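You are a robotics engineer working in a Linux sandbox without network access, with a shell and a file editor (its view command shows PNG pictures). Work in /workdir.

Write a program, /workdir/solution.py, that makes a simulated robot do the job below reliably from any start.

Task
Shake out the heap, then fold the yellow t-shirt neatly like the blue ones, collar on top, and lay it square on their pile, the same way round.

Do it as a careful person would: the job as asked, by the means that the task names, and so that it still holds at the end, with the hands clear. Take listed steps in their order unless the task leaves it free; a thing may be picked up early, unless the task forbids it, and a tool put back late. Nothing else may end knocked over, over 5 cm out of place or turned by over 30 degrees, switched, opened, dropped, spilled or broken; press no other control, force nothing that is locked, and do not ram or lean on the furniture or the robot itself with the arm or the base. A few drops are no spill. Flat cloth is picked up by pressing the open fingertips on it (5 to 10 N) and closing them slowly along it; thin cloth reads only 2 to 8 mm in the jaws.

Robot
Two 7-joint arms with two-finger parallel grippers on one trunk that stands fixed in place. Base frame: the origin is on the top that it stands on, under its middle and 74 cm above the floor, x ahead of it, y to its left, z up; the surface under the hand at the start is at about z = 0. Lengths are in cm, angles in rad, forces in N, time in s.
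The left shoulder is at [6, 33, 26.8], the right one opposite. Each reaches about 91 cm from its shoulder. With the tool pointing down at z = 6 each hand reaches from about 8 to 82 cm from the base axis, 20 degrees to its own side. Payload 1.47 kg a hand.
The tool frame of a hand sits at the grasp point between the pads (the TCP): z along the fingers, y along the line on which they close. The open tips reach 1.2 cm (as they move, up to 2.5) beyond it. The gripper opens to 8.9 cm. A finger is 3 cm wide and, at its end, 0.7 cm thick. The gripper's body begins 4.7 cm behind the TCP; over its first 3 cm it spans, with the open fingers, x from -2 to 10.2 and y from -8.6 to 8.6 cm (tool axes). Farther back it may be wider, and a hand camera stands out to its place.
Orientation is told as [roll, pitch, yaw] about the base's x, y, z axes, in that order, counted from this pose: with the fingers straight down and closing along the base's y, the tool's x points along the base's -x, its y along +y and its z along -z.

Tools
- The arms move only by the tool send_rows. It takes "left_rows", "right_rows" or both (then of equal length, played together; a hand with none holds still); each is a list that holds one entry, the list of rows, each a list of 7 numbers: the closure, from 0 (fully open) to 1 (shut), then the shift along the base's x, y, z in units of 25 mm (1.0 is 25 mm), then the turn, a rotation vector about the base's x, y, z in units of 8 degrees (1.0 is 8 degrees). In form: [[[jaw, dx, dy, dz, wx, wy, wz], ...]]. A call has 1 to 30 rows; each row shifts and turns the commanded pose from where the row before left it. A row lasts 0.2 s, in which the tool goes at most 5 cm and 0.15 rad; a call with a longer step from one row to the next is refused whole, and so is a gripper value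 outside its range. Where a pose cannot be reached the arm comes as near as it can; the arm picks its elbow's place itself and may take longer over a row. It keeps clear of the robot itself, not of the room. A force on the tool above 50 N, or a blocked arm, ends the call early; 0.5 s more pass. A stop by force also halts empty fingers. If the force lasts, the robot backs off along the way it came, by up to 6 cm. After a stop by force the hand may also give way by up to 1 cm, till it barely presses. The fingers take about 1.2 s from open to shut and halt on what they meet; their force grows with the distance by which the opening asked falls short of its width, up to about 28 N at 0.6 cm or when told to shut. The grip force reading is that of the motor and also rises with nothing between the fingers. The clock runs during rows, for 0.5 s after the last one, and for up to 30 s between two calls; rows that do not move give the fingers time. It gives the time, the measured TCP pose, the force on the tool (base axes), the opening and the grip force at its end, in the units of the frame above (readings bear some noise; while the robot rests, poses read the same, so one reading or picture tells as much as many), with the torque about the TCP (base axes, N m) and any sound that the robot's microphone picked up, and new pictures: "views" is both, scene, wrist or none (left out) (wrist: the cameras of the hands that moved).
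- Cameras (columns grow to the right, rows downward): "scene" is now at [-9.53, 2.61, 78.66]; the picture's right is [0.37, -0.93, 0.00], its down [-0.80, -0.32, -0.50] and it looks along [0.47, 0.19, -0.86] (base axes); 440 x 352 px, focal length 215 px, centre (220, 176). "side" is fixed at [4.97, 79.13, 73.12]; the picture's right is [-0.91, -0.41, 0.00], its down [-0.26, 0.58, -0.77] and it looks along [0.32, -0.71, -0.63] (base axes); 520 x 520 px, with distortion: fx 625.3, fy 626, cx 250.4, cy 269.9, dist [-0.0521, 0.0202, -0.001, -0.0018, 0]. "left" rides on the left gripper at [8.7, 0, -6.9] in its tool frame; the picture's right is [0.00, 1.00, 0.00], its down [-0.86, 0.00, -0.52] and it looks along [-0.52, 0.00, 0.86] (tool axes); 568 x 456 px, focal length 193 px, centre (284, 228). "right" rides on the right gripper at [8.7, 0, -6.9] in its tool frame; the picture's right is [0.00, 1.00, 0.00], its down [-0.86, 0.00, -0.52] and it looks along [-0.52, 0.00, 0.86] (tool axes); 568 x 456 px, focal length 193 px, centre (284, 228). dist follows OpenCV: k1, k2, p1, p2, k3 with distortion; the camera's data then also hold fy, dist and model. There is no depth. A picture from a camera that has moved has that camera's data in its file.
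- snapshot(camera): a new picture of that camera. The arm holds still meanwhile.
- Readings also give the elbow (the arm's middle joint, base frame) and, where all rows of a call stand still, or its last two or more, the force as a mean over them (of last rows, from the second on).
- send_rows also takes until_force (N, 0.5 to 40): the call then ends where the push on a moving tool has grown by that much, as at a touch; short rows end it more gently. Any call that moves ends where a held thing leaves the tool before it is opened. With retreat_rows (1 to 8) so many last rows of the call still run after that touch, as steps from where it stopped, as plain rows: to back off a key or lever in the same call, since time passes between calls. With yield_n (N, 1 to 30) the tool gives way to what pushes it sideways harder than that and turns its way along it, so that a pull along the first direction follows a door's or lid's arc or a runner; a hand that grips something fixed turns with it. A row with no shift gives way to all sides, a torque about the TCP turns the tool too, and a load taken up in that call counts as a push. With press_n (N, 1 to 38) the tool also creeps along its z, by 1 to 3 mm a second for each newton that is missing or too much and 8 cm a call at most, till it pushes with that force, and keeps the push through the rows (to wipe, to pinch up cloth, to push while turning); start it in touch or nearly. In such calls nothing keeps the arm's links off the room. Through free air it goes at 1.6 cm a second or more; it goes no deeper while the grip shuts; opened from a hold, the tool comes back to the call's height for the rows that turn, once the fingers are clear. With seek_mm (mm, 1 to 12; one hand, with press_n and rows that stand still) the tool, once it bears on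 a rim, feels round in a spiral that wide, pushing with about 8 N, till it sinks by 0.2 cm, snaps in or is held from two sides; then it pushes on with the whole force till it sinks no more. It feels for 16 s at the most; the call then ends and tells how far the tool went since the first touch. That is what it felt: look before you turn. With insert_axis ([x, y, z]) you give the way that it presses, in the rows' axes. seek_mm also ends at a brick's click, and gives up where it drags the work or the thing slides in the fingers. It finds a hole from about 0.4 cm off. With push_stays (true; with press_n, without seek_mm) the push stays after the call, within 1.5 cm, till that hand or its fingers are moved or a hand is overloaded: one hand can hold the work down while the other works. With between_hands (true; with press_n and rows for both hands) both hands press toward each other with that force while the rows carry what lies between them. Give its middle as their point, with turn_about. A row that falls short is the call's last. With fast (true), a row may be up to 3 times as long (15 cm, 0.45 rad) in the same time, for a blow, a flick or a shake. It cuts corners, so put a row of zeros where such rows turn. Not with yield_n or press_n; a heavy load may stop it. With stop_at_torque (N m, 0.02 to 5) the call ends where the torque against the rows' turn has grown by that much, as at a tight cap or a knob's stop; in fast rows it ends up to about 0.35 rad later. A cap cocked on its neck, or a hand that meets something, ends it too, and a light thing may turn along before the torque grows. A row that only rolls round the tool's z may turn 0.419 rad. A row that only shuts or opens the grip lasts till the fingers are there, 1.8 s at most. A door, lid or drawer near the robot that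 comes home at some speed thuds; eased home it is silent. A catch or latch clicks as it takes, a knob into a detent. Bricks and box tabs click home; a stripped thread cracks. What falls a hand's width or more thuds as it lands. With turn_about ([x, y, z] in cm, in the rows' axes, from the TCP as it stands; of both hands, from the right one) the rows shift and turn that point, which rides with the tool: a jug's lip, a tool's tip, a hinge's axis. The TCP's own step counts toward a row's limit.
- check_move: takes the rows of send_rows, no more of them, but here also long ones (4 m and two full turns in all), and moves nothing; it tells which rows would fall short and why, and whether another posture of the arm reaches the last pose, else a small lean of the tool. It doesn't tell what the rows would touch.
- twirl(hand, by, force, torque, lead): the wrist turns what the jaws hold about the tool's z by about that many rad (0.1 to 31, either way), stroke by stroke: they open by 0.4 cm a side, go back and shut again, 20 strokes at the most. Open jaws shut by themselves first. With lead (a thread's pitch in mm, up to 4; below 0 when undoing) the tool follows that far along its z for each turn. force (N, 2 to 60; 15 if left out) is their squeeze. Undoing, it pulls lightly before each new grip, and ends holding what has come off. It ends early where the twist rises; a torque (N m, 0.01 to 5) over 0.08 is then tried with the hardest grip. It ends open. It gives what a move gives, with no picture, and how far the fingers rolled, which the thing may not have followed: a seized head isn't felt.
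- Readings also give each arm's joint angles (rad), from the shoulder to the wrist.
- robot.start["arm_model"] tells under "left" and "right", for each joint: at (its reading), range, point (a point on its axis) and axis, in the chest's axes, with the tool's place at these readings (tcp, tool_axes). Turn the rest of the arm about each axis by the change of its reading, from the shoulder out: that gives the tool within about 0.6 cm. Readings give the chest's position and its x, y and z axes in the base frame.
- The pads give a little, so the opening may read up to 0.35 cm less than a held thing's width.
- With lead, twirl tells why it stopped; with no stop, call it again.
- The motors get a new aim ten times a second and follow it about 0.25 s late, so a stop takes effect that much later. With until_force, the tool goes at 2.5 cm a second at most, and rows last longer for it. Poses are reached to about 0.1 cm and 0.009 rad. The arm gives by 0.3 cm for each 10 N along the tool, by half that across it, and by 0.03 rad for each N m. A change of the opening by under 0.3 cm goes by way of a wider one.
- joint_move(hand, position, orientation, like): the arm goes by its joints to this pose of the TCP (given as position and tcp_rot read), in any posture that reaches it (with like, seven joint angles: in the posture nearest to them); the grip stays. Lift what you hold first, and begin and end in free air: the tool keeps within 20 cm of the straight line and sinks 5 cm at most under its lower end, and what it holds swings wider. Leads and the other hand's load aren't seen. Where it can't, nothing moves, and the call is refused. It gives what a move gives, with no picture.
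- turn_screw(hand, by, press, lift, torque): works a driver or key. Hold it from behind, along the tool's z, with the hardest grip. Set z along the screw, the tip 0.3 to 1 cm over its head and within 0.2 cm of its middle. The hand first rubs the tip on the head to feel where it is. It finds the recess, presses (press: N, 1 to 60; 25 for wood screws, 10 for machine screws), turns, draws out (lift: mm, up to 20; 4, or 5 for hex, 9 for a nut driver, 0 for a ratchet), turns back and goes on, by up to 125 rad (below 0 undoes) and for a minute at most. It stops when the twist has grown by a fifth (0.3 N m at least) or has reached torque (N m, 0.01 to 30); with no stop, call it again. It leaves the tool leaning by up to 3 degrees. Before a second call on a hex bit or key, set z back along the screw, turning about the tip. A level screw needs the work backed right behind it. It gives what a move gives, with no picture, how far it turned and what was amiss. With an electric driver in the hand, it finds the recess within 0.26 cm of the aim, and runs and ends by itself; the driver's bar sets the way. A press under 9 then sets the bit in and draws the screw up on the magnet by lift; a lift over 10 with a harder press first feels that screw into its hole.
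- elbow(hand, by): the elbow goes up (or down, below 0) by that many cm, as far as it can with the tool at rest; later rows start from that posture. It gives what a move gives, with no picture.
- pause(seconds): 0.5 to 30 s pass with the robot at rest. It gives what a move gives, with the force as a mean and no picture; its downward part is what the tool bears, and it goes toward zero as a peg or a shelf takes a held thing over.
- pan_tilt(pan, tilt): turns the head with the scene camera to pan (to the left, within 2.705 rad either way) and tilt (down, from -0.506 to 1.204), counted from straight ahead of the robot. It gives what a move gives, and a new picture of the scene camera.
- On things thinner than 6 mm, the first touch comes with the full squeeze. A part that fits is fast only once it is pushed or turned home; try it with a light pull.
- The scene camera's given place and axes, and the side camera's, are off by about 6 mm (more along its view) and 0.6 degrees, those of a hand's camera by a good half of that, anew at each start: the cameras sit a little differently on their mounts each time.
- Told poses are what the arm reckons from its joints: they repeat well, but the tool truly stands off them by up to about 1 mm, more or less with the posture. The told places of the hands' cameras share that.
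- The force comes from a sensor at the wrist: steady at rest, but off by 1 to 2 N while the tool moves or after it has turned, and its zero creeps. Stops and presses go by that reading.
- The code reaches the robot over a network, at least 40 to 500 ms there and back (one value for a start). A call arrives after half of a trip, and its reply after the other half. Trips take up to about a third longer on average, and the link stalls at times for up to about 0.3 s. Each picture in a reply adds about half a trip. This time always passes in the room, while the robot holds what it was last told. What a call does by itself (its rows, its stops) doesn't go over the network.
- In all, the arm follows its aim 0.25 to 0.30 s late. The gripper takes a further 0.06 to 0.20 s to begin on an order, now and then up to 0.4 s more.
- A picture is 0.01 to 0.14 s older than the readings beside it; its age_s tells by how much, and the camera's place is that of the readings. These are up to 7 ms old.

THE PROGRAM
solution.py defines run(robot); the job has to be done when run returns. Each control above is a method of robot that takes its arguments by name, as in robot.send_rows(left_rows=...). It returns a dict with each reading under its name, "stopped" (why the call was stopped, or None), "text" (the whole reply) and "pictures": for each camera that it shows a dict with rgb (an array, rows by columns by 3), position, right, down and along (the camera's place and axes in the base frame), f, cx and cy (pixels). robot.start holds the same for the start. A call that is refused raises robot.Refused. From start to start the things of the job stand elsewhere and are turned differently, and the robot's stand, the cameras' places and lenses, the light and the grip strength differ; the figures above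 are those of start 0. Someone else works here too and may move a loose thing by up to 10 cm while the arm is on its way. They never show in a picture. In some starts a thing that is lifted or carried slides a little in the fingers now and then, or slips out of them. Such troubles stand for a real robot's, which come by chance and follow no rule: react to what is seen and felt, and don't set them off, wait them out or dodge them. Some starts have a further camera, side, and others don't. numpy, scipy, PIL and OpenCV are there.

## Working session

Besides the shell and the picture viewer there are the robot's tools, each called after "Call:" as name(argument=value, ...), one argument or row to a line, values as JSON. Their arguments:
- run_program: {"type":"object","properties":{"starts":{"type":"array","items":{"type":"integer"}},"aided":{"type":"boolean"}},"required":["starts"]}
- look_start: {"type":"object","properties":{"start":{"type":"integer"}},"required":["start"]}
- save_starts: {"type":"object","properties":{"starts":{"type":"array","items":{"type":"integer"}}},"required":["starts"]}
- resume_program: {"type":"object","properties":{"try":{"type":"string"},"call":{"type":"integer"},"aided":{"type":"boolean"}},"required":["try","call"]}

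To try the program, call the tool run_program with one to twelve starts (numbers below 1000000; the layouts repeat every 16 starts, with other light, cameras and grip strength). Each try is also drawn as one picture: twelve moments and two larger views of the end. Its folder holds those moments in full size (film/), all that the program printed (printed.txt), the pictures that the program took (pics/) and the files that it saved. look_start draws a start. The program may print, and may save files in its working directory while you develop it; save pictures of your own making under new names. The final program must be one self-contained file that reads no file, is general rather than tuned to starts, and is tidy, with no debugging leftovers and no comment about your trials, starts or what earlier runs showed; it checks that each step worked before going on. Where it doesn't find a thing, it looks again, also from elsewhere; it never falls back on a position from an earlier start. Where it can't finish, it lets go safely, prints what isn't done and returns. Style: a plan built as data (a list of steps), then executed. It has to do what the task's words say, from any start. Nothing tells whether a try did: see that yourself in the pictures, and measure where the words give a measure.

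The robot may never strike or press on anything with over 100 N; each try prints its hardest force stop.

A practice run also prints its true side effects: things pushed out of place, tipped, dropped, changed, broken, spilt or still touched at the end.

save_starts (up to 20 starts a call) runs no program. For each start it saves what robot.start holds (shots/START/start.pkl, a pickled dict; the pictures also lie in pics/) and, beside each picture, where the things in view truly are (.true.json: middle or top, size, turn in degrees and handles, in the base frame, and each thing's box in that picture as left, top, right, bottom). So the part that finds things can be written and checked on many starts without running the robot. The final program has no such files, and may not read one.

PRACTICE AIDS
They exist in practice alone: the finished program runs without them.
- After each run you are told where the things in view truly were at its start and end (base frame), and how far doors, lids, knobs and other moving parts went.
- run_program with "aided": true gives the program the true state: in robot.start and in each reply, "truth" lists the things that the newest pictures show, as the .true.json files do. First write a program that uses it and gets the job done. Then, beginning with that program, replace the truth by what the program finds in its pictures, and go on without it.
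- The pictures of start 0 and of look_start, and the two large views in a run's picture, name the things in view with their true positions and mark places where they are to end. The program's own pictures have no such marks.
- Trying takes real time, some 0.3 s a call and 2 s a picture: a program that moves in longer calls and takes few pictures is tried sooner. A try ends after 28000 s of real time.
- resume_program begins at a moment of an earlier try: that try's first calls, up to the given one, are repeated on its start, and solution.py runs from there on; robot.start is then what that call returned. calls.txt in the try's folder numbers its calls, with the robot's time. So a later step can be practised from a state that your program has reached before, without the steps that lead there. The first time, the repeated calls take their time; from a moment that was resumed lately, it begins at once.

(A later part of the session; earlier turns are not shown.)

View /workdir/view/a.png

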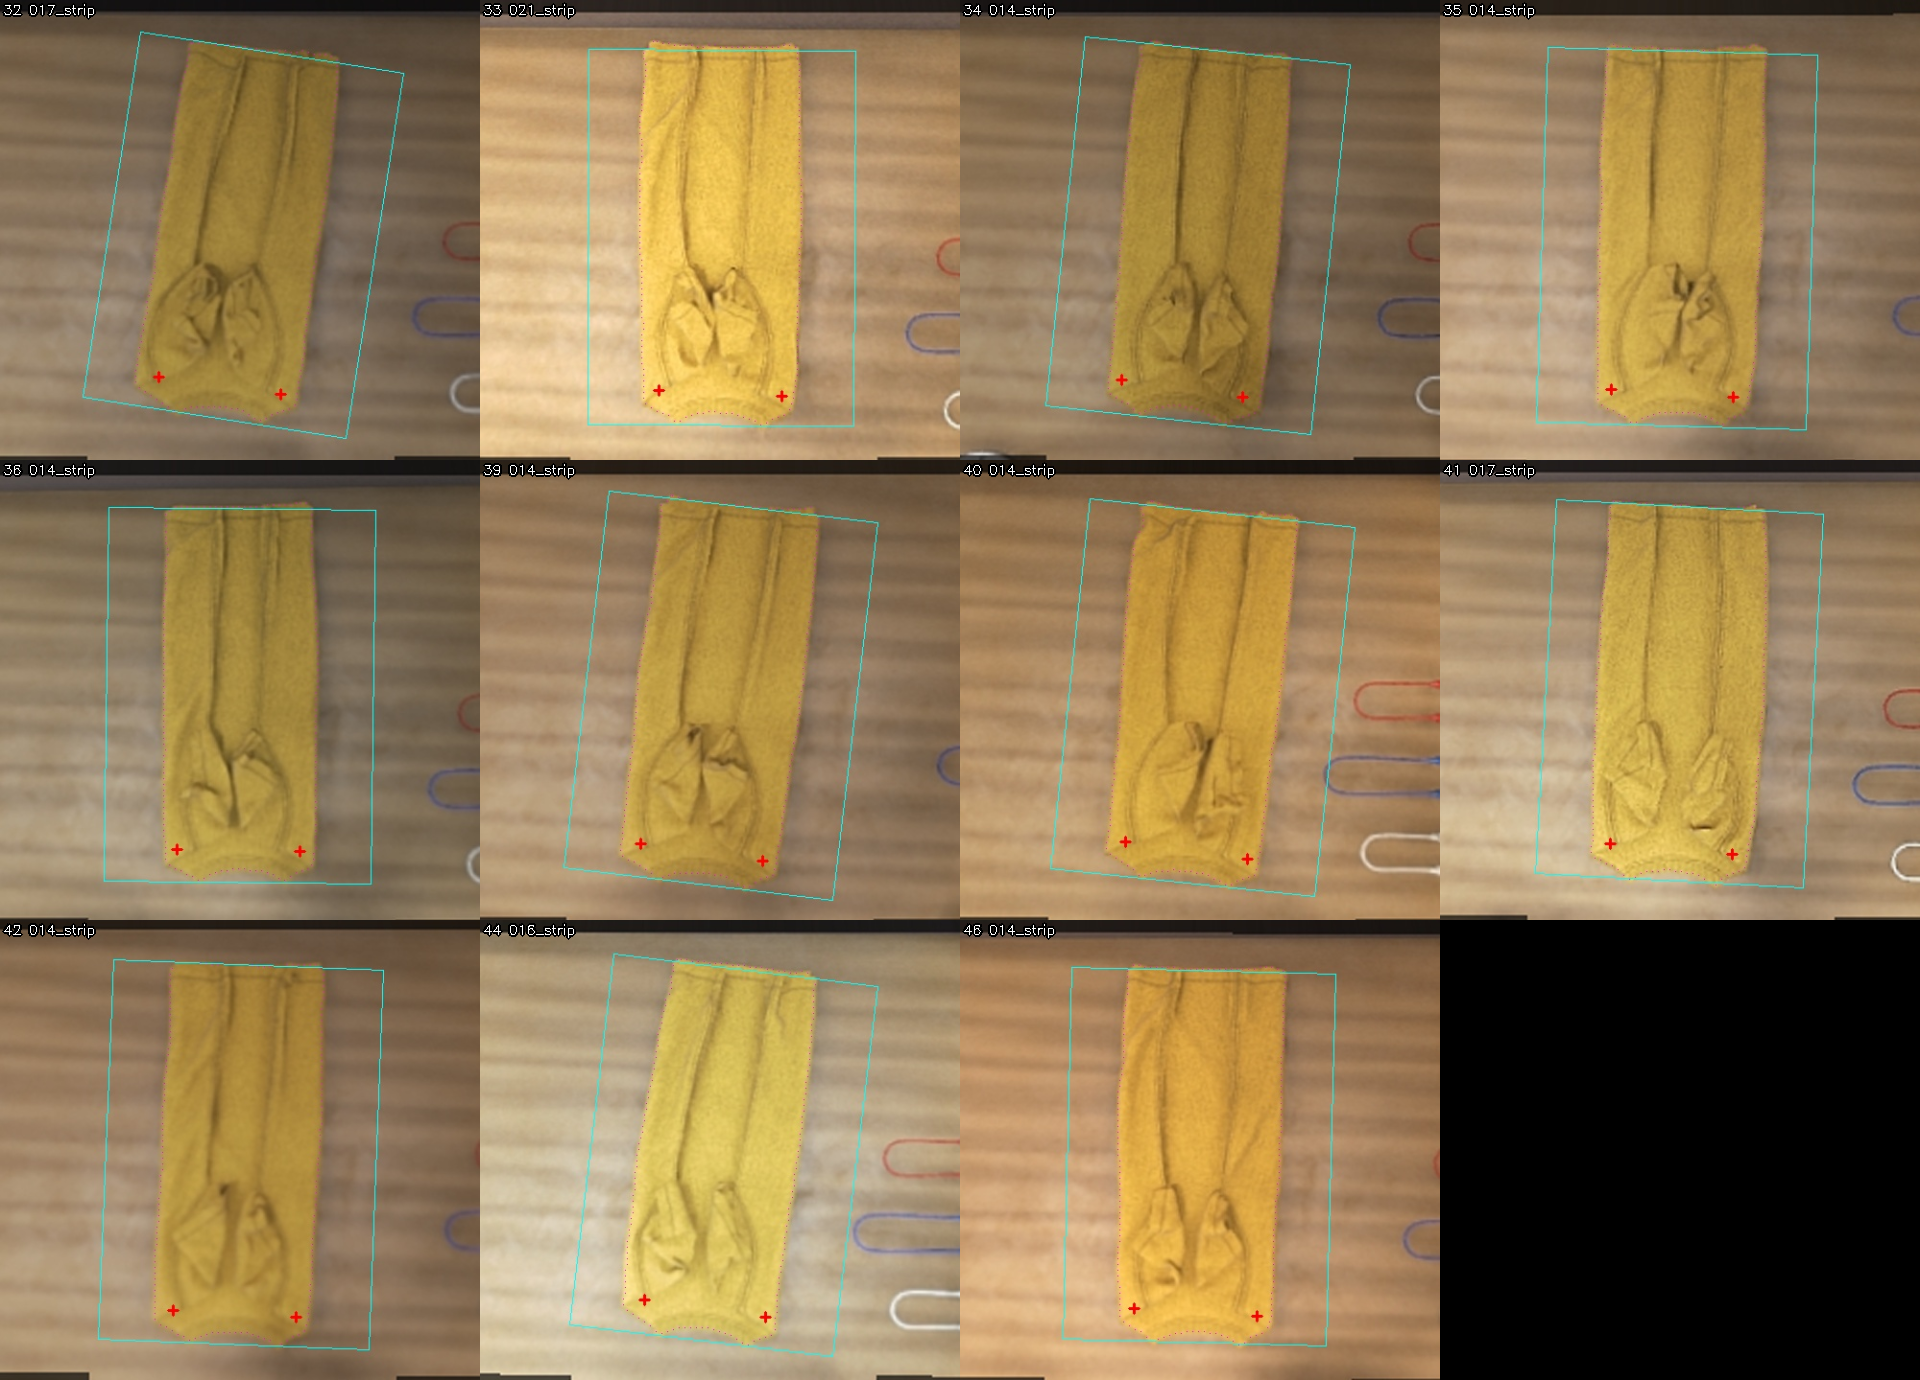

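```bash
cd /workdir && cat src/head.py src/arms.py src/table.py src/plan.py
```

```text
import math
from collections import Counter, namedtuple

import cv2
import numpy as np
from scipy import ndimage
from scipy.spatial.transform import Rotation

HANDS = ("left", "right")
SIDE = {"left": 1, "right": -1}
OTHER = {"left": "right", "right": "left"}
SHOULDER = {"left": np.array([6.0, 33.0]), "right": np.array([6.0, -33.0])}
AHEAD, LEFT = np.array([1.0, 0.0]), np.array([0.0, 1.0])
JAW_SPAN, PINCH_JAW = 8.9, 0.52


def unit(v):
    v = np.asarray(v, float)
    return v / max(np.linalg.norm(v), 1e-9)


def heading(v):
    return math.atan2(v[1], v[0])


def direction(angle):
    return np.array([np.cos(angle), np.sin(angle)])


def wrap(angle):
    return (angle + math.pi) % (2 * math.pi) - math.pi


def across(v):
    return np.array([-v[1], v[0]])


def at(xy, z):
    return np.array([xy[0], xy[1], z], float)


# ---------------------------------------------------------------- arms

SHOULDER_Z, TIP, TIP_TO_WRIST, WRIST_OFFSET = 26.8, 2.5, 27.2, 7.6
WRIST_RANGE, ROLL_RANGE = (15.0, 62.0), 2.85
COLUMN_RADIUS, KNUCKLE_HEIGHT = 7.5, 7.5
LEANS = np.array(sorted(np.arange(-0.6, 1.3, 0.01), key=abs))


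class Setback(Exception):
    """A step did not work. It may name the step from which to go on."""

    def __init__(self, reason, go_to=None):
        super().__init__(reason)
        self.go_to = go_to


def bearing(hand, xy):
    return heading(np.asarray(xy[:2]) - SHOULDER[hand])


def reach_lean(hand, p):
    """The least lean of the fingers, away from the shoulder, with which their tips reach p; None if none does."""
    out = np.linalg.norm(p[:2] - SHOULDER[hand]) - TIP_TO_WRIST * np.sin(LEANS) - WRIST_OFFSET * np.cos(LEANS)
    up = p[2] - SHOULDER_Z + TIP_TO_WRIST * np.cos(LEANS) - WRIST_OFFSET * np.sin(LEANS)
    span = np.hypot(out, up)
    fits = (span < WRIST_RANGE[1]) & (span > WRIST_RANGE[0]) & (out > 11.0)
    return float(LEANS[np.argmax(fits)]) if fits.any() else None


def wound(hand, xy, yaw):
    """The same heading, counted so that the wrist is within its range there."""
    return bearing(hand, xy) + wrap(yaw - bearing(hand, xy))


def between(hand, xy, nearest, farthest):
    """The place nearest to xy whose distance from the arm's own column is within bounds."""
    away = np.asarray(xy) - SHOULDER[hand]
    return SHOULDER[hand] + unit(away) * np.clip(np.linalg.norm(away), nearest, farthest)


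class Pose:
    """Where the shut fingertips are, the heading of the hand's camera side, the closure, and a nod toward that side."""

    def __init__(self, p, yaw, jaw, nod=0.0):
        self.p, self.yaw, self.jaw, self.nod = np.array(p, float), yaw, jaw, nod

    def but(self, **changes):
        return Pose(**{**vars(self), **changes})

    def toward(self, other, share):
        return Pose(*(a + share * (b - a) for a, b in zip(vars(self).values(), vars(other).values())))

    def girth(self, way):
        """How far the hand stands out from its fingertips in a level direction."""
        front, side = direction(self.yaw) @ way, abs(across(direction(self.yaw)) @ way)
        return max(5.7, 10.8 * front + 2.5 * side, (8.7 - 3.2 * self.jaw) * side + 2.0 * abs(front))


class Arms:
    """Keeps the commanded poses and turns waypoints into rows."""

    def __init__(self, robot):
        self.robot, self.reply = robot, robot.start
        self.wall = math.inf
        self.pose, self.aim = {}, {}
        for hand in HANDS:
            self.adopt(hand, 1.0 if self.opening(hand) < 1.5 else max(1 - self.opening(hand) / JAW_SPAN, 0.0))

    def opening(self, hand):
        return self.reply[hand + "_opening"]

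    def holds(self, hand):
        return self.pose[hand].jaw > 0.99 and self.opening(hand) > 0.1

    def push_back(self, hand):
        return self.reply[hand + "_contact_force"][2]

    def measured(self, hand):
        return np.array(self.reply[hand + "_position"], float), Rotation.from_euler("xyz", self.reply[hand + "_tcp_rot"])

    def adopt(self, hand, jaw):
        """Takes the measured pose as the commanded one."""
        place, turn = self.aim[hand] = self.measured(hand)
        fingers = turn.apply([0.0, 0.0, -1.0])
        tilt = unit(fingers[:2]) * math.atan2(np.linalg.norm(fingers[:2]), -fingers[2])
        yaw = (Rotation.from_rotvec([-tilt[1], tilt[0], 0.0]) * turn).as_rotvec()[2] + math.pi
        near = bearing(hand, place) + SIDE[hand] * self.reply[hand + "_joint angles"][6]
        self.pose[hand] = Pose(place + TIP * fingers, near + wrap(yaw - near), jaw)

    def tilt(self, hand, pose):
        """Which way and how far the fingers lean, to reach and to keep the hand off the wall and the other arm's column."""
        lean = reach_lean(hand, pose.p)
        if lean is None:
            raise Setback(f"the {hand} hand cannot reach {pose.p.round()}")
        tilt = lean * direction(bearing(hand, pose.p)) + pose.nod * direction(pose.yaw)
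        column = SHOULDER[OTHER[hand]] - pose.p[:2]
        toward, gap = unit(column), np.linalg.norm(column) - COLUMN_RADIUS
        for way, least in ((AHEAD, (pose.girth(AHEAD) + 1.0 + pose.p[0] - self.wall) / KNUCKLE_HEIGHT),
                           (toward, (pose.girth(toward) + 1.0 - gap) / KNUCKLE_HEIGHT),
                           (toward, (11.5 + np.clip(pose.p[2] - 2.0, 0.0, 11.0) / 3 - gap) / 18.0)):
            tilt = tilt + way * max(min(least, 0.8) - tilt @ way, 0.0)
        return tilt

    def tool(self, hand, pose):
        """The TCP's place and turn for a pose."""
        tilt, ahead = self.tilt(hand, pose), bearing(hand, pose.p)
        yaw = np.clip(pose.yaw, ahead - ROLL_RANGE, ahead + ROLL_RANGE)
        turn = Rotation.from_rotvec([tilt[1], -tilt[0], 0.0]) * Rotation.from_rotvec([0.0, 0.0, yaw - math.pi])
        return pose.p + turn.apply([0.0, 0.0, TIP]), turn

    def skimming(self, hand, pose):
        """The pose raised by as much as its lean brings a fingertip's corner down."""
        tilt, front = self.tilt(hand, pose), direction(pose.yaw)
        dip = abs(tilt @ front) * 1.1 + abs(tilt @ across(front)) * (1 - pose.jaw) * JAW_SPAN / 2
        return pose.but(p=pose.p + [0.0, 0.0, dip])

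    def best_yaw(self, hand, spot, closing, later=(), camera=None, strictness=1.0):
        """The yaw for a pinch at a spot: closing about along a heading, with both fingertips level, and such that
        the wrist can go on to the later (place, turn) pairs; the camera side is kept toward a heading if one is given."""
        def cost(yaw):
            total = strictness * (wrap(2 * (yaw + math.pi / 2 - closing)) / 0.9) ** 2
            total += (self.tilt(hand, Pose(at(spot, 0.0), yaw, PINCH_JAW)) @ across(direction(yaw)) / 0.14) ** 2
            for place, turn in [(at(spot, 0.0), 0.0), *later]:
                total += 8.0 * max(abs(yaw + turn - bearing(hand, place)) - ROLL_RANGE, 0.0)
                total += 4.0 * np.sum(self.tilt(hand, Pose(place, yaw + turn, PINCH_JAW)) ** 2)
            if camera is not None:
                total += 30.0 * (abs(wrap(yaw - camera)) > 1.2)
            return total + 0.05 * abs(yaw - bearing(hand, spot))
        return min(bearing(hand, spot) + np.linspace(-ROLL_RANGE, ROLL_RANGE, 77), key=cost)

    def rows(self, path, hands, step, turn_step):
        """Cuts a path into rows: a list of {hand: (row, pose, aim)}."""
        poses, aims, rows = dict(self.pose), dict(self.aim), []
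        for point in path:
            goal = {h: point.get(h, poses[h]) for h in hands}
            count = point.get("rows", 1)
            while True:
                part, last, excess = [], aims, 0.0
                for i in range(1, count + 1):
                    now = {h: poses[h].toward(goal[h], i / count) for h in hands}
                    tools = {h: self.blend(h, poses[h], aims[h], now[h], 1 - i / count) for h in hands}
                    entry = {}
                    for h in hands:
                        shift, turn = tools[h][0] - last[h][0], (tools[h][1] * last[h][1].inv()).as_rotvec()
                        excess = max(excess, np.linalg.norm(shift) / point.get("step", step),
                                     np.linalg.norm(turn) / turn_step)
                        row = [float(x) for x in (now[h].jaw, *(shift / 2.5), *(turn / math.radians(8)))]
                        entry[h] = (row, now[h], tools[h])
                    part.append(entry)
                    last = tools
                if excess <= 1.0:
                    break
                if count > 400:
                    raise Setback("there is no smooth way for the arms")
                count = max(count + 1, int(count * min(excess, 8.0) * 0.9))
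            rows += part
            poses, aims = {**poses, **goal}, {**aims, **last}
        return rows

    def blend(self, hand, start, aim, pose, share):
        """The tool for a pose, plus a share of the difference between the start's aim and the start, which so fades."""
        place, turn = self.tool(hand, start)
        tool = self.tool(hand, pose)
        rest = (aim[1] * turn.inv()).as_rotvec()
        return tool[0] + share * (aim[0] - place), Rotation.from_rotvec(share * rest) * tool[1]

    def follow(self, path, step=4.8, touching=False, views=None, **options):
        """Goes through waypoints, each {hand: Pose} with an optional "rows" or "step". False if until_force ended it."""
        hands = [h for h in HANDS if any(h in point for point in path)]
        rows = self.rows(path, hands, step, 0.44 if options.get("fast") else 0.147)
        for first in range(0, len(rows), 30):
            part = rows[first:first + 30]
            shown = {"views": views} if views and first + 30 >= len(rows) else {}
            self.reply = self.robot.send_rows(**{h + "_rows": [[entry[h][0] for entry in part]] for h in hands},
                                              **options, **shown)
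            trace_reply(self.reply)
            short = []
            for h in hands:
                _, self.pose[h], self.aim[h] = part[-1][h]
                place, turn = self.measured(h)
                miss = np.linalg.norm(place - self.aim[h][0]), (turn * self.aim[h][1].inv()).magnitude()
                if self.reply["stopped"] or miss[0] > (1.8 if touching else 0.7) or miss[1] > 0.08:
                    trace("off", h, np.round(miss, 2), self.pose[h].p.round(1), remarks(self.reply))
                    self.adopt(h, self.pose[h].jaw)
                    short += [h] if miss[0] > 2.5 or miss[1] > 0.25 else []
            if self.reply["stopped"] and "until_force" in options:
                return False
            if self.reply["stopped"] or short:
                raise Setback(self.reply["stopped"] or f"the {short[0]} arm fell short")
        return True

    def shifted(self, hands, by=(0, 0, 0), **changes):
        return {h: self.pose[h].but(p=self.pose[h].p + by, **changes) for h in hands}

    def travel(self, goals, height=14.0):
        """Takes empty hands to their goals; an arm that falls short goes on once its elbow is up."""
        for last_try in (False, True):
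            try:
                return self.follow(self.route(goals, height))
            except Setback:
                if last_try or self.reply["stopped"]:
                    raise
            finally:
                for hand in goals:
                    self.unwind(hand)
                    self.raise_elbow(hand)

    def route(self, goals, height):
        """Waypoints to some goals, no lower than a height on the way and round the arms' own columns."""
        path = [{}, {}, {}, dict(goals)]
        for hand, goal in goals.items():
            start = self.pose[hand]
            rise = path[0][hand] = start.but(p=at(start.p, max(start.p[2], height)))
            above = path[2][hand] = goal.but(p=at(goal.p, max(goal.p[2], height)))
            middle = rise.toward(above, 0.5)
            path[1][hand] = middle.but(p=at(between(hand, middle.p[:2], 26.0, math.inf), middle.p[2]))
        moves = [point for before, point in zip([self.pose] + path, path)
                 if any(np.abs(point[h].p - before[h].p).max() > 0.01 for h in goals)]
        return moves or [goals]

    def unwind(self, hand):
        """A shoulder that has come to face backward would soon meet its stop. High in free air it is turned to the front."""
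        pose, (place, turn) = self.pose[hand], self.aim[hand]
        ahead = bearing(hand, pose.p)
        backward = abs(self.reply[hand + "_joint angles"][0] + SIDE[hand] * ahead) > V["unwind"]
        if backward and pose.p[2] > 30.0 and pose.p[0] < self.wall - 25.0:
            try:
                self.reply = self.robot.joint_move(hand=hand, position=place.tolist(), orientation=turn.as_euler("xyz").tolist(),
                                                   like=[-SIDE[hand] * ahead, 0.0, 0.0, 1.6, 0.0, 1.4, SIDE[hand] * (pose.yaw - ahead)])
            except self.robot.Refused as trouble:
                print(f"the {hand} arm keeps its posture: {trouble}")
                trace("UNWIND refused", hand, str(trouble)[:200])
            trace_reply(self.reply); trace("UNWIND", hand, np.round(self.reply[hand + "_joint angles"], 2), np.round(self.measured(hand)[0] - place, 2), remarks(self.reply))
            if self.reply["stopped"]:
                self.adopt(hand, pose.jaw)

    def raise_elbow(self, hand):
        """An elbow that has swung aside comes back up, where the joints have room either way."""
        shoulder, (place, turn) = at(SHOULDER[hand], SHOULDER_Z), self.measured(hand)
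        arm = unit(place + turn.apply([0.0, 0.0, TIP_TO_WRIST - TIP]) - shoulder)
        elbow, up = (unit(np.cross(arm, v)) for v in (self.reply[hand + "_elbow"] - shoulder, [0.0, 0.0, 1.0]))
        if elbow @ up < math.cos(0.6):
            self.reply = self.robot.elbow(hand=hand, by=20.0)
            trace_reply(self.reply); trace("elbow", hand, round(math.acos(elbow @ up), 2))


class Bar:
    """Both hands as the ends of a level bar, with the cloth held between them."""

    def __init__(self, arms):
        left, right = (arms.pose[h].p for h in HANDS)
        self.middle, self.angle, self.width = (left + right) / 2, heading(left - right), np.linalg.norm((left - right)[:2])
        self.yaws = {h: arms.pose[h].yaw - self.angle for h in HANDS}

    def to(self, middle=None, angle=None, width=None):
        """Waypoints to a new place, heading and width; the bar is then taken to be there."""
        old = np.array([*self.middle, self.angle, self.width])
        self.middle = self.middle if middle is None else np.array(middle, float)
        self.angle += 0.0 if angle is None else wrap(angle - self.angle)
        self.width = width or self.width
        new = np.array([*self.middle, self.angle, self.width])
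        steps = np.linspace(old, new, 2 + int(abs(new[3] - old[3]) / 0.44))[1:]
        return [{h: Pose(step[:3] + SIDE[h] * step[4] / 2 * at(direction(step[3]), 0.0), step[3] + self.yaws[h], 1.0)
                 for h in HANDS} for step in steps]


# ---------------------------------------------------------------- room on the table

FOOT_RADIUS, MAST_RADIUS, EASY_REACH = 6.5, 5.5, 81.0
GRIP_SPREAD, END_BITE = 8.0, 3.0
FINGER_HALF, GYRATION, MOST_BEND = 1.5, 15.0, 0.019


def places(centres, angles, offsets):
    """For each frame (centre, angle), where some (along, aside) offsets lie: frames x offsets x 2."""
    turned = np.exp(1j * np.asarray(angles))[..., None] * (np.asarray(offsets, float) @ [1, 1j])
    return np.asarray(centres)[..., None, :] + np.stack([turned.real, turned.imag], -1)


def rim(length, width, count=5):
    """Points all round a rectangle, in its own coordinates."""
    run = np.linspace(-0.5, 0.5, count)
    return [(length * a, width * b) for edge in (-0.5, 0.5) for s in run for a, b in ((edge, s), (s, edge))]


def grid(*ranges):
    return [values.ravel() for values in np.meshgrid(*ranges)]


def from_shoulder(hand, xy):
    return np.linalg.norm(xy - SHOULDER[hand], axis=-1)


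def crowding(margins):
    """A cost that grows steeply as any margin, in cm, nears zero."""
    return np.exp(-np.clip(margins, -20.0, None) / 1.2).sum(0)


def grip_margins(grips):
    """How much room the left and the right hand have for a pair of grips near the arms' columns."""
    left, right = grips[..., 0, :], grips[..., 1, :]
    return [from_shoulder("left", left) - 16.5, from_shoulder("right", right) - 16.5,
            from_shoulder("left", right) - 13.5, from_shoulder("right", left) - 13.5]


class Table:
    """The free room on the table, and where the work fits into it."""

    def __init__(self, wall, clutter, board, folded):
        self.wall, self.clutter, self.home, self.folded = wall, clutter, board, folded
        self.fixed = clutter | within((0, 0), MAST_RADIUS)
        for hand in HANDS:
            self.fixed |= within(SHOULDER[hand], FOOT_RADIUS)
        self.room = distance_to(self.fixed)
        self.length, self.body, self.span = 2.0 * folded.length, 1.65 * folded.width, 1.9 * folded.width
        beside = clutter & (MAP_X < wall - 3) & (MAP_Y < board.centre[1] - self.span)
        self.right_rim = float(MAP_Y[beside].max(initial=-24.0))
        self.lane = min(self.right_rim + 30.0, (self.right_rim + MAP_Y[board.mask()].min()) / 2)
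        self.site = self.choose_site()

    def choose_site(self):
        """Where the shirt is spread, as a Box from collar to hem: in reach, and so that the pile can come up to it."""
        x, y, angles = grid(self.wall - np.arange(3, 14, 0.5), np.arange(-15, 45, 1.0), np.radians(np.arange(-24, 7, 2)))
        hems, length = np.stack([x, y], -1), self.length

        def at_(*offsets):
            return places(hems, angles, offsets)

        sleeves = [(along - length, side * self.span / 2) for along in (7, 12, 17, 22) for side in (1, -1)]
        sides = [(-along, side * self.body / 2) for along in np.arange(0, length - 20, 4) for side in (1, -1)]
        top = [(0.3 * abs(aside) - length - 1.5, aside) for aside in np.linspace(-15, 15, 7)]
        room = distance_to(self.fixed | self.home.mask())
        fold = at_((-length / 2, 0))[:, 0]
        lane = np.sum((fold - SHOULDER["left"]) * direction(angles).T, -1) - FOOT_RADIUS - self.home.length
        margins = [read(room, at_(*sleeves, *sides, *top)).min(1) - 2.5, lane - 2.0,
                   self.wall - 2.5 - at_((0, self.body / 2), (0, -self.body / 2))[..., 0].max(1),
                   EASY_REACH - from_shoulder("right", at_((-END_BITE, -GRIP_SPREAD))[:, 0]),
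                   *grip_margins(at_((END_BITE - length, GRIP_SPREAD), (END_BITE - length, -GRIP_SPREAD))),
                   *self.station_margins(at_((-length / 2 - self.home.length / 2 - 2.0, 0))[:, 0], angles)]
        best = np.argmin(crowding(margins) + 0.3 * angles ** 2 + 0.001 * abs(y - 5))
        return Box(hems[best] - length / 2 * direction(angles[best]), angles[best], length, self.body)

    def station_margins(self, centres, angles):
        """The margins of the board at a station: its own, the pushing fingers' and those of the hands that load it."""
        board, near = self.home, END_BITE - self.folded.length / 2
        fingers = [(along, -board.width / 2 - 2 * FINGER_HALF - 1.0) for along in (-5, 0, 5)]
        return [read(self.room, places(centres, angles, rim(board.length, board.width))).min(-1) - 1.0,
                read(self.room, places(centres, angles, fingers)).min(-1),
                *grip_margins(places(centres, angles, [(near, GRIP_SPREAD), (near, -GRIP_SPREAD)]))]

    def choose_station(self, packet):
        """Where the board waits for the folded shirt: at its folded edge, on the robot's side."""
        gaps, asides, turns = grid(np.arange(2.0, 5, 0.5), np.arange(-7, 7.1, 0.5), np.arange(-0.2, 0.21, 0.04))
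        gaps = gaps + abs(turns) * self.home.width / 2
        centres, angles = packet.place(-(packet.length + self.home.length) / 2 - gaps, asides), packet.angle + turns
        costs = crowding(self.station_margins(centres, angles)) + 0.02 * (gaps - 2.5) ** 2 + 0.02 * asides ** 2 + 20 * turns ** 2
        best = np.argmin(costs)
        return Box(centres[best], angles[best], self.home.length, self.home.width)


class Pushes:
    """Plans how two fingertips push the board. A push is a steady glide (ahead + i * leftward, in the board's axes)
    with a steady turn; places are complex numbers here."""

    def __init__(self, table, in_the_way):
        self.board = table.home
        x, y = table.home.centre
        beyond = (MAP_X > table.wall) | (MAP_X < min(x - self.board.length, -3.0)) | (MAP_Y > y + self.board.length + 4)
        self.room = distance_to(table.fixed | in_the_way | beyond)

    @staticmethod
    def bend(turn):
        return np.exp(0.5j * turn) * np.sinc(turn / (2 * math.pi))

    def moved(self, place, angle, glide, turn, share=1.0):
        return place + np.exp(1j * angle) * glide * share * self.bend(turn * share), angle + turn * share

    def contact(self, glide, turn):
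        """For pushes: the way pushed, in the board's axes; where the fingers' middle must be; whether it will hold."""
        way = np.exp(0.5j * math.pi * np.rint(np.angle(glide) / (math.pi / 2)))
        half = np.where(abs(way.real) > 0.5, self.board.length, self.board.width) / 2
        ahead, aside = np.maximum((glide / way).real, 1e-6), (glide / way).imag
        offset = -(half * aside + GYRATION ** 2 * turn) / ahead
        holds = (abs(offset) < 5.0) & (abs(aside) < 0.3 * ahead) & (abs(turn) < MOST_BEND * ahead)
        return way, way * (1j * offset - half - FINGER_HALF), holds

    def costs(self, place, angle, glide, turn):
        """The cost of each push; nothing for a push that does not move."""
        way, hand, holds = self.contact(glide, turn)
        centres, angles = self.moved(*(v[:, None] for v in (place, angle, glide, turn)), np.linspace(0, 1, 17))

        def points(offsets):
            spots = centres[..., None] + np.exp(1j * angles)[..., None] * offsets[:, None, :]
            return np.stack([spots.real, spots.imag], -1)

        edge = np.array(rim(self.board.length, self.board.width, 7)) @ [1, 1j]
        fingers = hand[:, None] + way[:, None] * (np.array([-1j, 1j]) * JAW_SPAN / 2 - FINGER_HALF - 1.0)
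        reach = from_shoulder("left", points(hand[:, None])[:, :, 0])
        margins = [read(self.room, points(edge[None]))[:, 1:].min((1, 2)), read(self.room, points(fingers)).min((1, 2)),
                   reach.min(1) - 17.5, EASY_REACH - 6 - reach.max(1)]
        costs = 1.0 + 0.01 * abs(glide) + 2.0 * turn ** 2 + 0.03 * abs((hand / way).imag) + 5 * crowding(1.5 * np.array(margins))
        return np.where(abs(glide) < 1e-6, 0.0, np.where(holds, costs, np.inf))

    def first(self, board, goal):
        """The first (glide, turn) of the best way to a goal in three pushes at most, or None."""
        quarters, lengths, skews, bends = grid(np.arange(4), [3, 6, 10, 14, 19, 25, 33, 42, 52], [-0.22, 0, 0.22], [-0.018, -0.009, 0, 0.009, 0.018])
        glides, turns = np.append(1j ** quarters * lengths * (1 + 1j * skews), 0), np.append(lengths * bends, 0)
        start, end = ((np.full(len(turns), box.centre @ [1, 1j]), np.full(len(turns), box.angle)) for box in (board, goal))
        after, before = self.moved(*start, glides, turns), self.moved(*end, glides, turns, -1.0)
        opening, closing = self.costs(*start, glides, turns), self.costs(*before, glides, turns)
        i, j = grid(np.flatnonzero(opening < 30), np.flatnonzero(closing < 30))
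        turn = wrap(before[1][j] - after[1][i])
        glide = (before[0][j] - after[0][i]) * np.exp(-1j * after[1][i]) / self.bend(turn)
        usable = np.flatnonzero(self.contact(glide, turn)[2] & (abs(glide) > 1.0))
        i, j, glide, turn = i[usable], j[usable], glide[usable], turn[usable]
        totals = opening[i] + self.costs(after[0][i], after[1][i], glide, turn) + closing[j]
        if totals.min(initial=np.inf) > 30:
            return None
        best = np.argmin(totals)
        trace("push plan", totals[best].round(2), np.round([glides[i[best]], glide[best], glides[j[best]]], 1), np.round([turns[i[best]], turn[best], turns[j[best]]], 2))
        return (glides[i[best]], turns[i[best]]) if opening[i[best]] else (glide[best], turn[best])



# ---------------------------------------------------------------- the plan

Step = namedtuple("Step", "name action after_setback")
MOST_SETBACKS, MOST_SHAKES = 40, 24

PLAN = [
    Step("look over the table", survey, AGAIN),
    Step("have the pile out of the way", make_room, AGAIN),
    Step("pick up the heap", pick_up, AGAIN),
    Step("shake it out", shake_out, ANEW),
    Step("trail it on the table", trail_out, ANEW),
    Step("take its lowest corner", take_lowest, ANEW),
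    Step("lay it out corner to corner", lay_corner_to_corner, ANEW),
    Step("lay it out by the sleeves", lay_by_sleeves, ANEW),
    Step("lay it flat by the hem", lay_by_hem, ANEW),
    Step("see that it lies flat", check_flat, AGAIN),
    Step("fold in the right side", fold_right_side, AGAIN),
    Step("fold in the left side", fold_left_side, AGAIN),
    Step("fold the collar end over", fold_across, ANEW),
    Step("see that it is folded neatly", check_packet, AGAIN),
    Step("bring the pile up to it", fetch_pile, AGAIN),
    Step("lay it on the pile", load_pile, ANEW),
    Step("see that it lies square on the pile", check_load, AGAIN),
    Step("put the pile back", return_pile, AGAIN),
    Step("see that it still lies on the pile", check_pile, AGAIN),
]


def recover(job, step, way):
    """Brings the hands into a safe state and tells with which step to go on. A hand that still holds the shirt up
    goes on to shake it out."""
    arms = job.arms
    holding = [hand for hand in (job.holder, OTHER[job.holder]) if arms.holds(hand)]
    if step.action is take_lowest and way == AGAIN:
        way = ANEW
    if way == ANEW and holding and not job.pile_out and step.action not in (shake_out, fold_across):
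        job.holder, job.lays = holding[0], 0
        free = OTHER[job.holder]
        arms.follow([arms.shifted([free], jaw=0.3)], touching=True)
        arms.travel({free: job.parked(free, hanging_place(job))})
        return shake_out
    job.put_down(HANDS)
    if way == ANEW:
        return start_anew(job, "").go_to
    return step.action if way == AGAIN else way


def give_up(job):
    """Lets go, and puts the pile back if it is away."""
    for action in (lambda: job.put_down(HANDS), lambda: job.pile_out and return_pile(job)):
        try:
            action()
        except (Setback, job.robot.Refused) as trouble:
            print(f"while stopping: {trouble}")


def run(robot):
    job, actions = Job(robot), [step.action for step in PLAN]
    index, counts = 0, Counter()
    index = resume(job, index)
    while index < len(PLAN) and counts[Setback] <= MOST_SETBACKS and counts[shake_out] <= MOST_SHAKES:
        step = PLAN[index]
        counts[step.action] += 1
        checkpoint(job, index, step.name)
        try:
            go_to = step.action(job)
        except (Setback, robot.Refused) as trouble:
            print(f"{step.name}: {trouble}")
            trace("SETBACK", step.name, trouble)
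            counts[Setback] += 1
            try:
                go_to = recover(job, step, getattr(trouble, "go_to", None) or step.after_setback)
            except (Setback, robot.Refused) as worse:
                print(f"could not recover: {worse}")
                trace("SETBACK in recovery", worse)
                go_to = make_room if step.after_setback == ANEW else step.action
        index = actions.index(go_to) if go_to else index + 1
    if index < len(PLAN):
        give_up(job)
        print("not done: " + "; ".join(step.name for step in PLAN[index:]))
```

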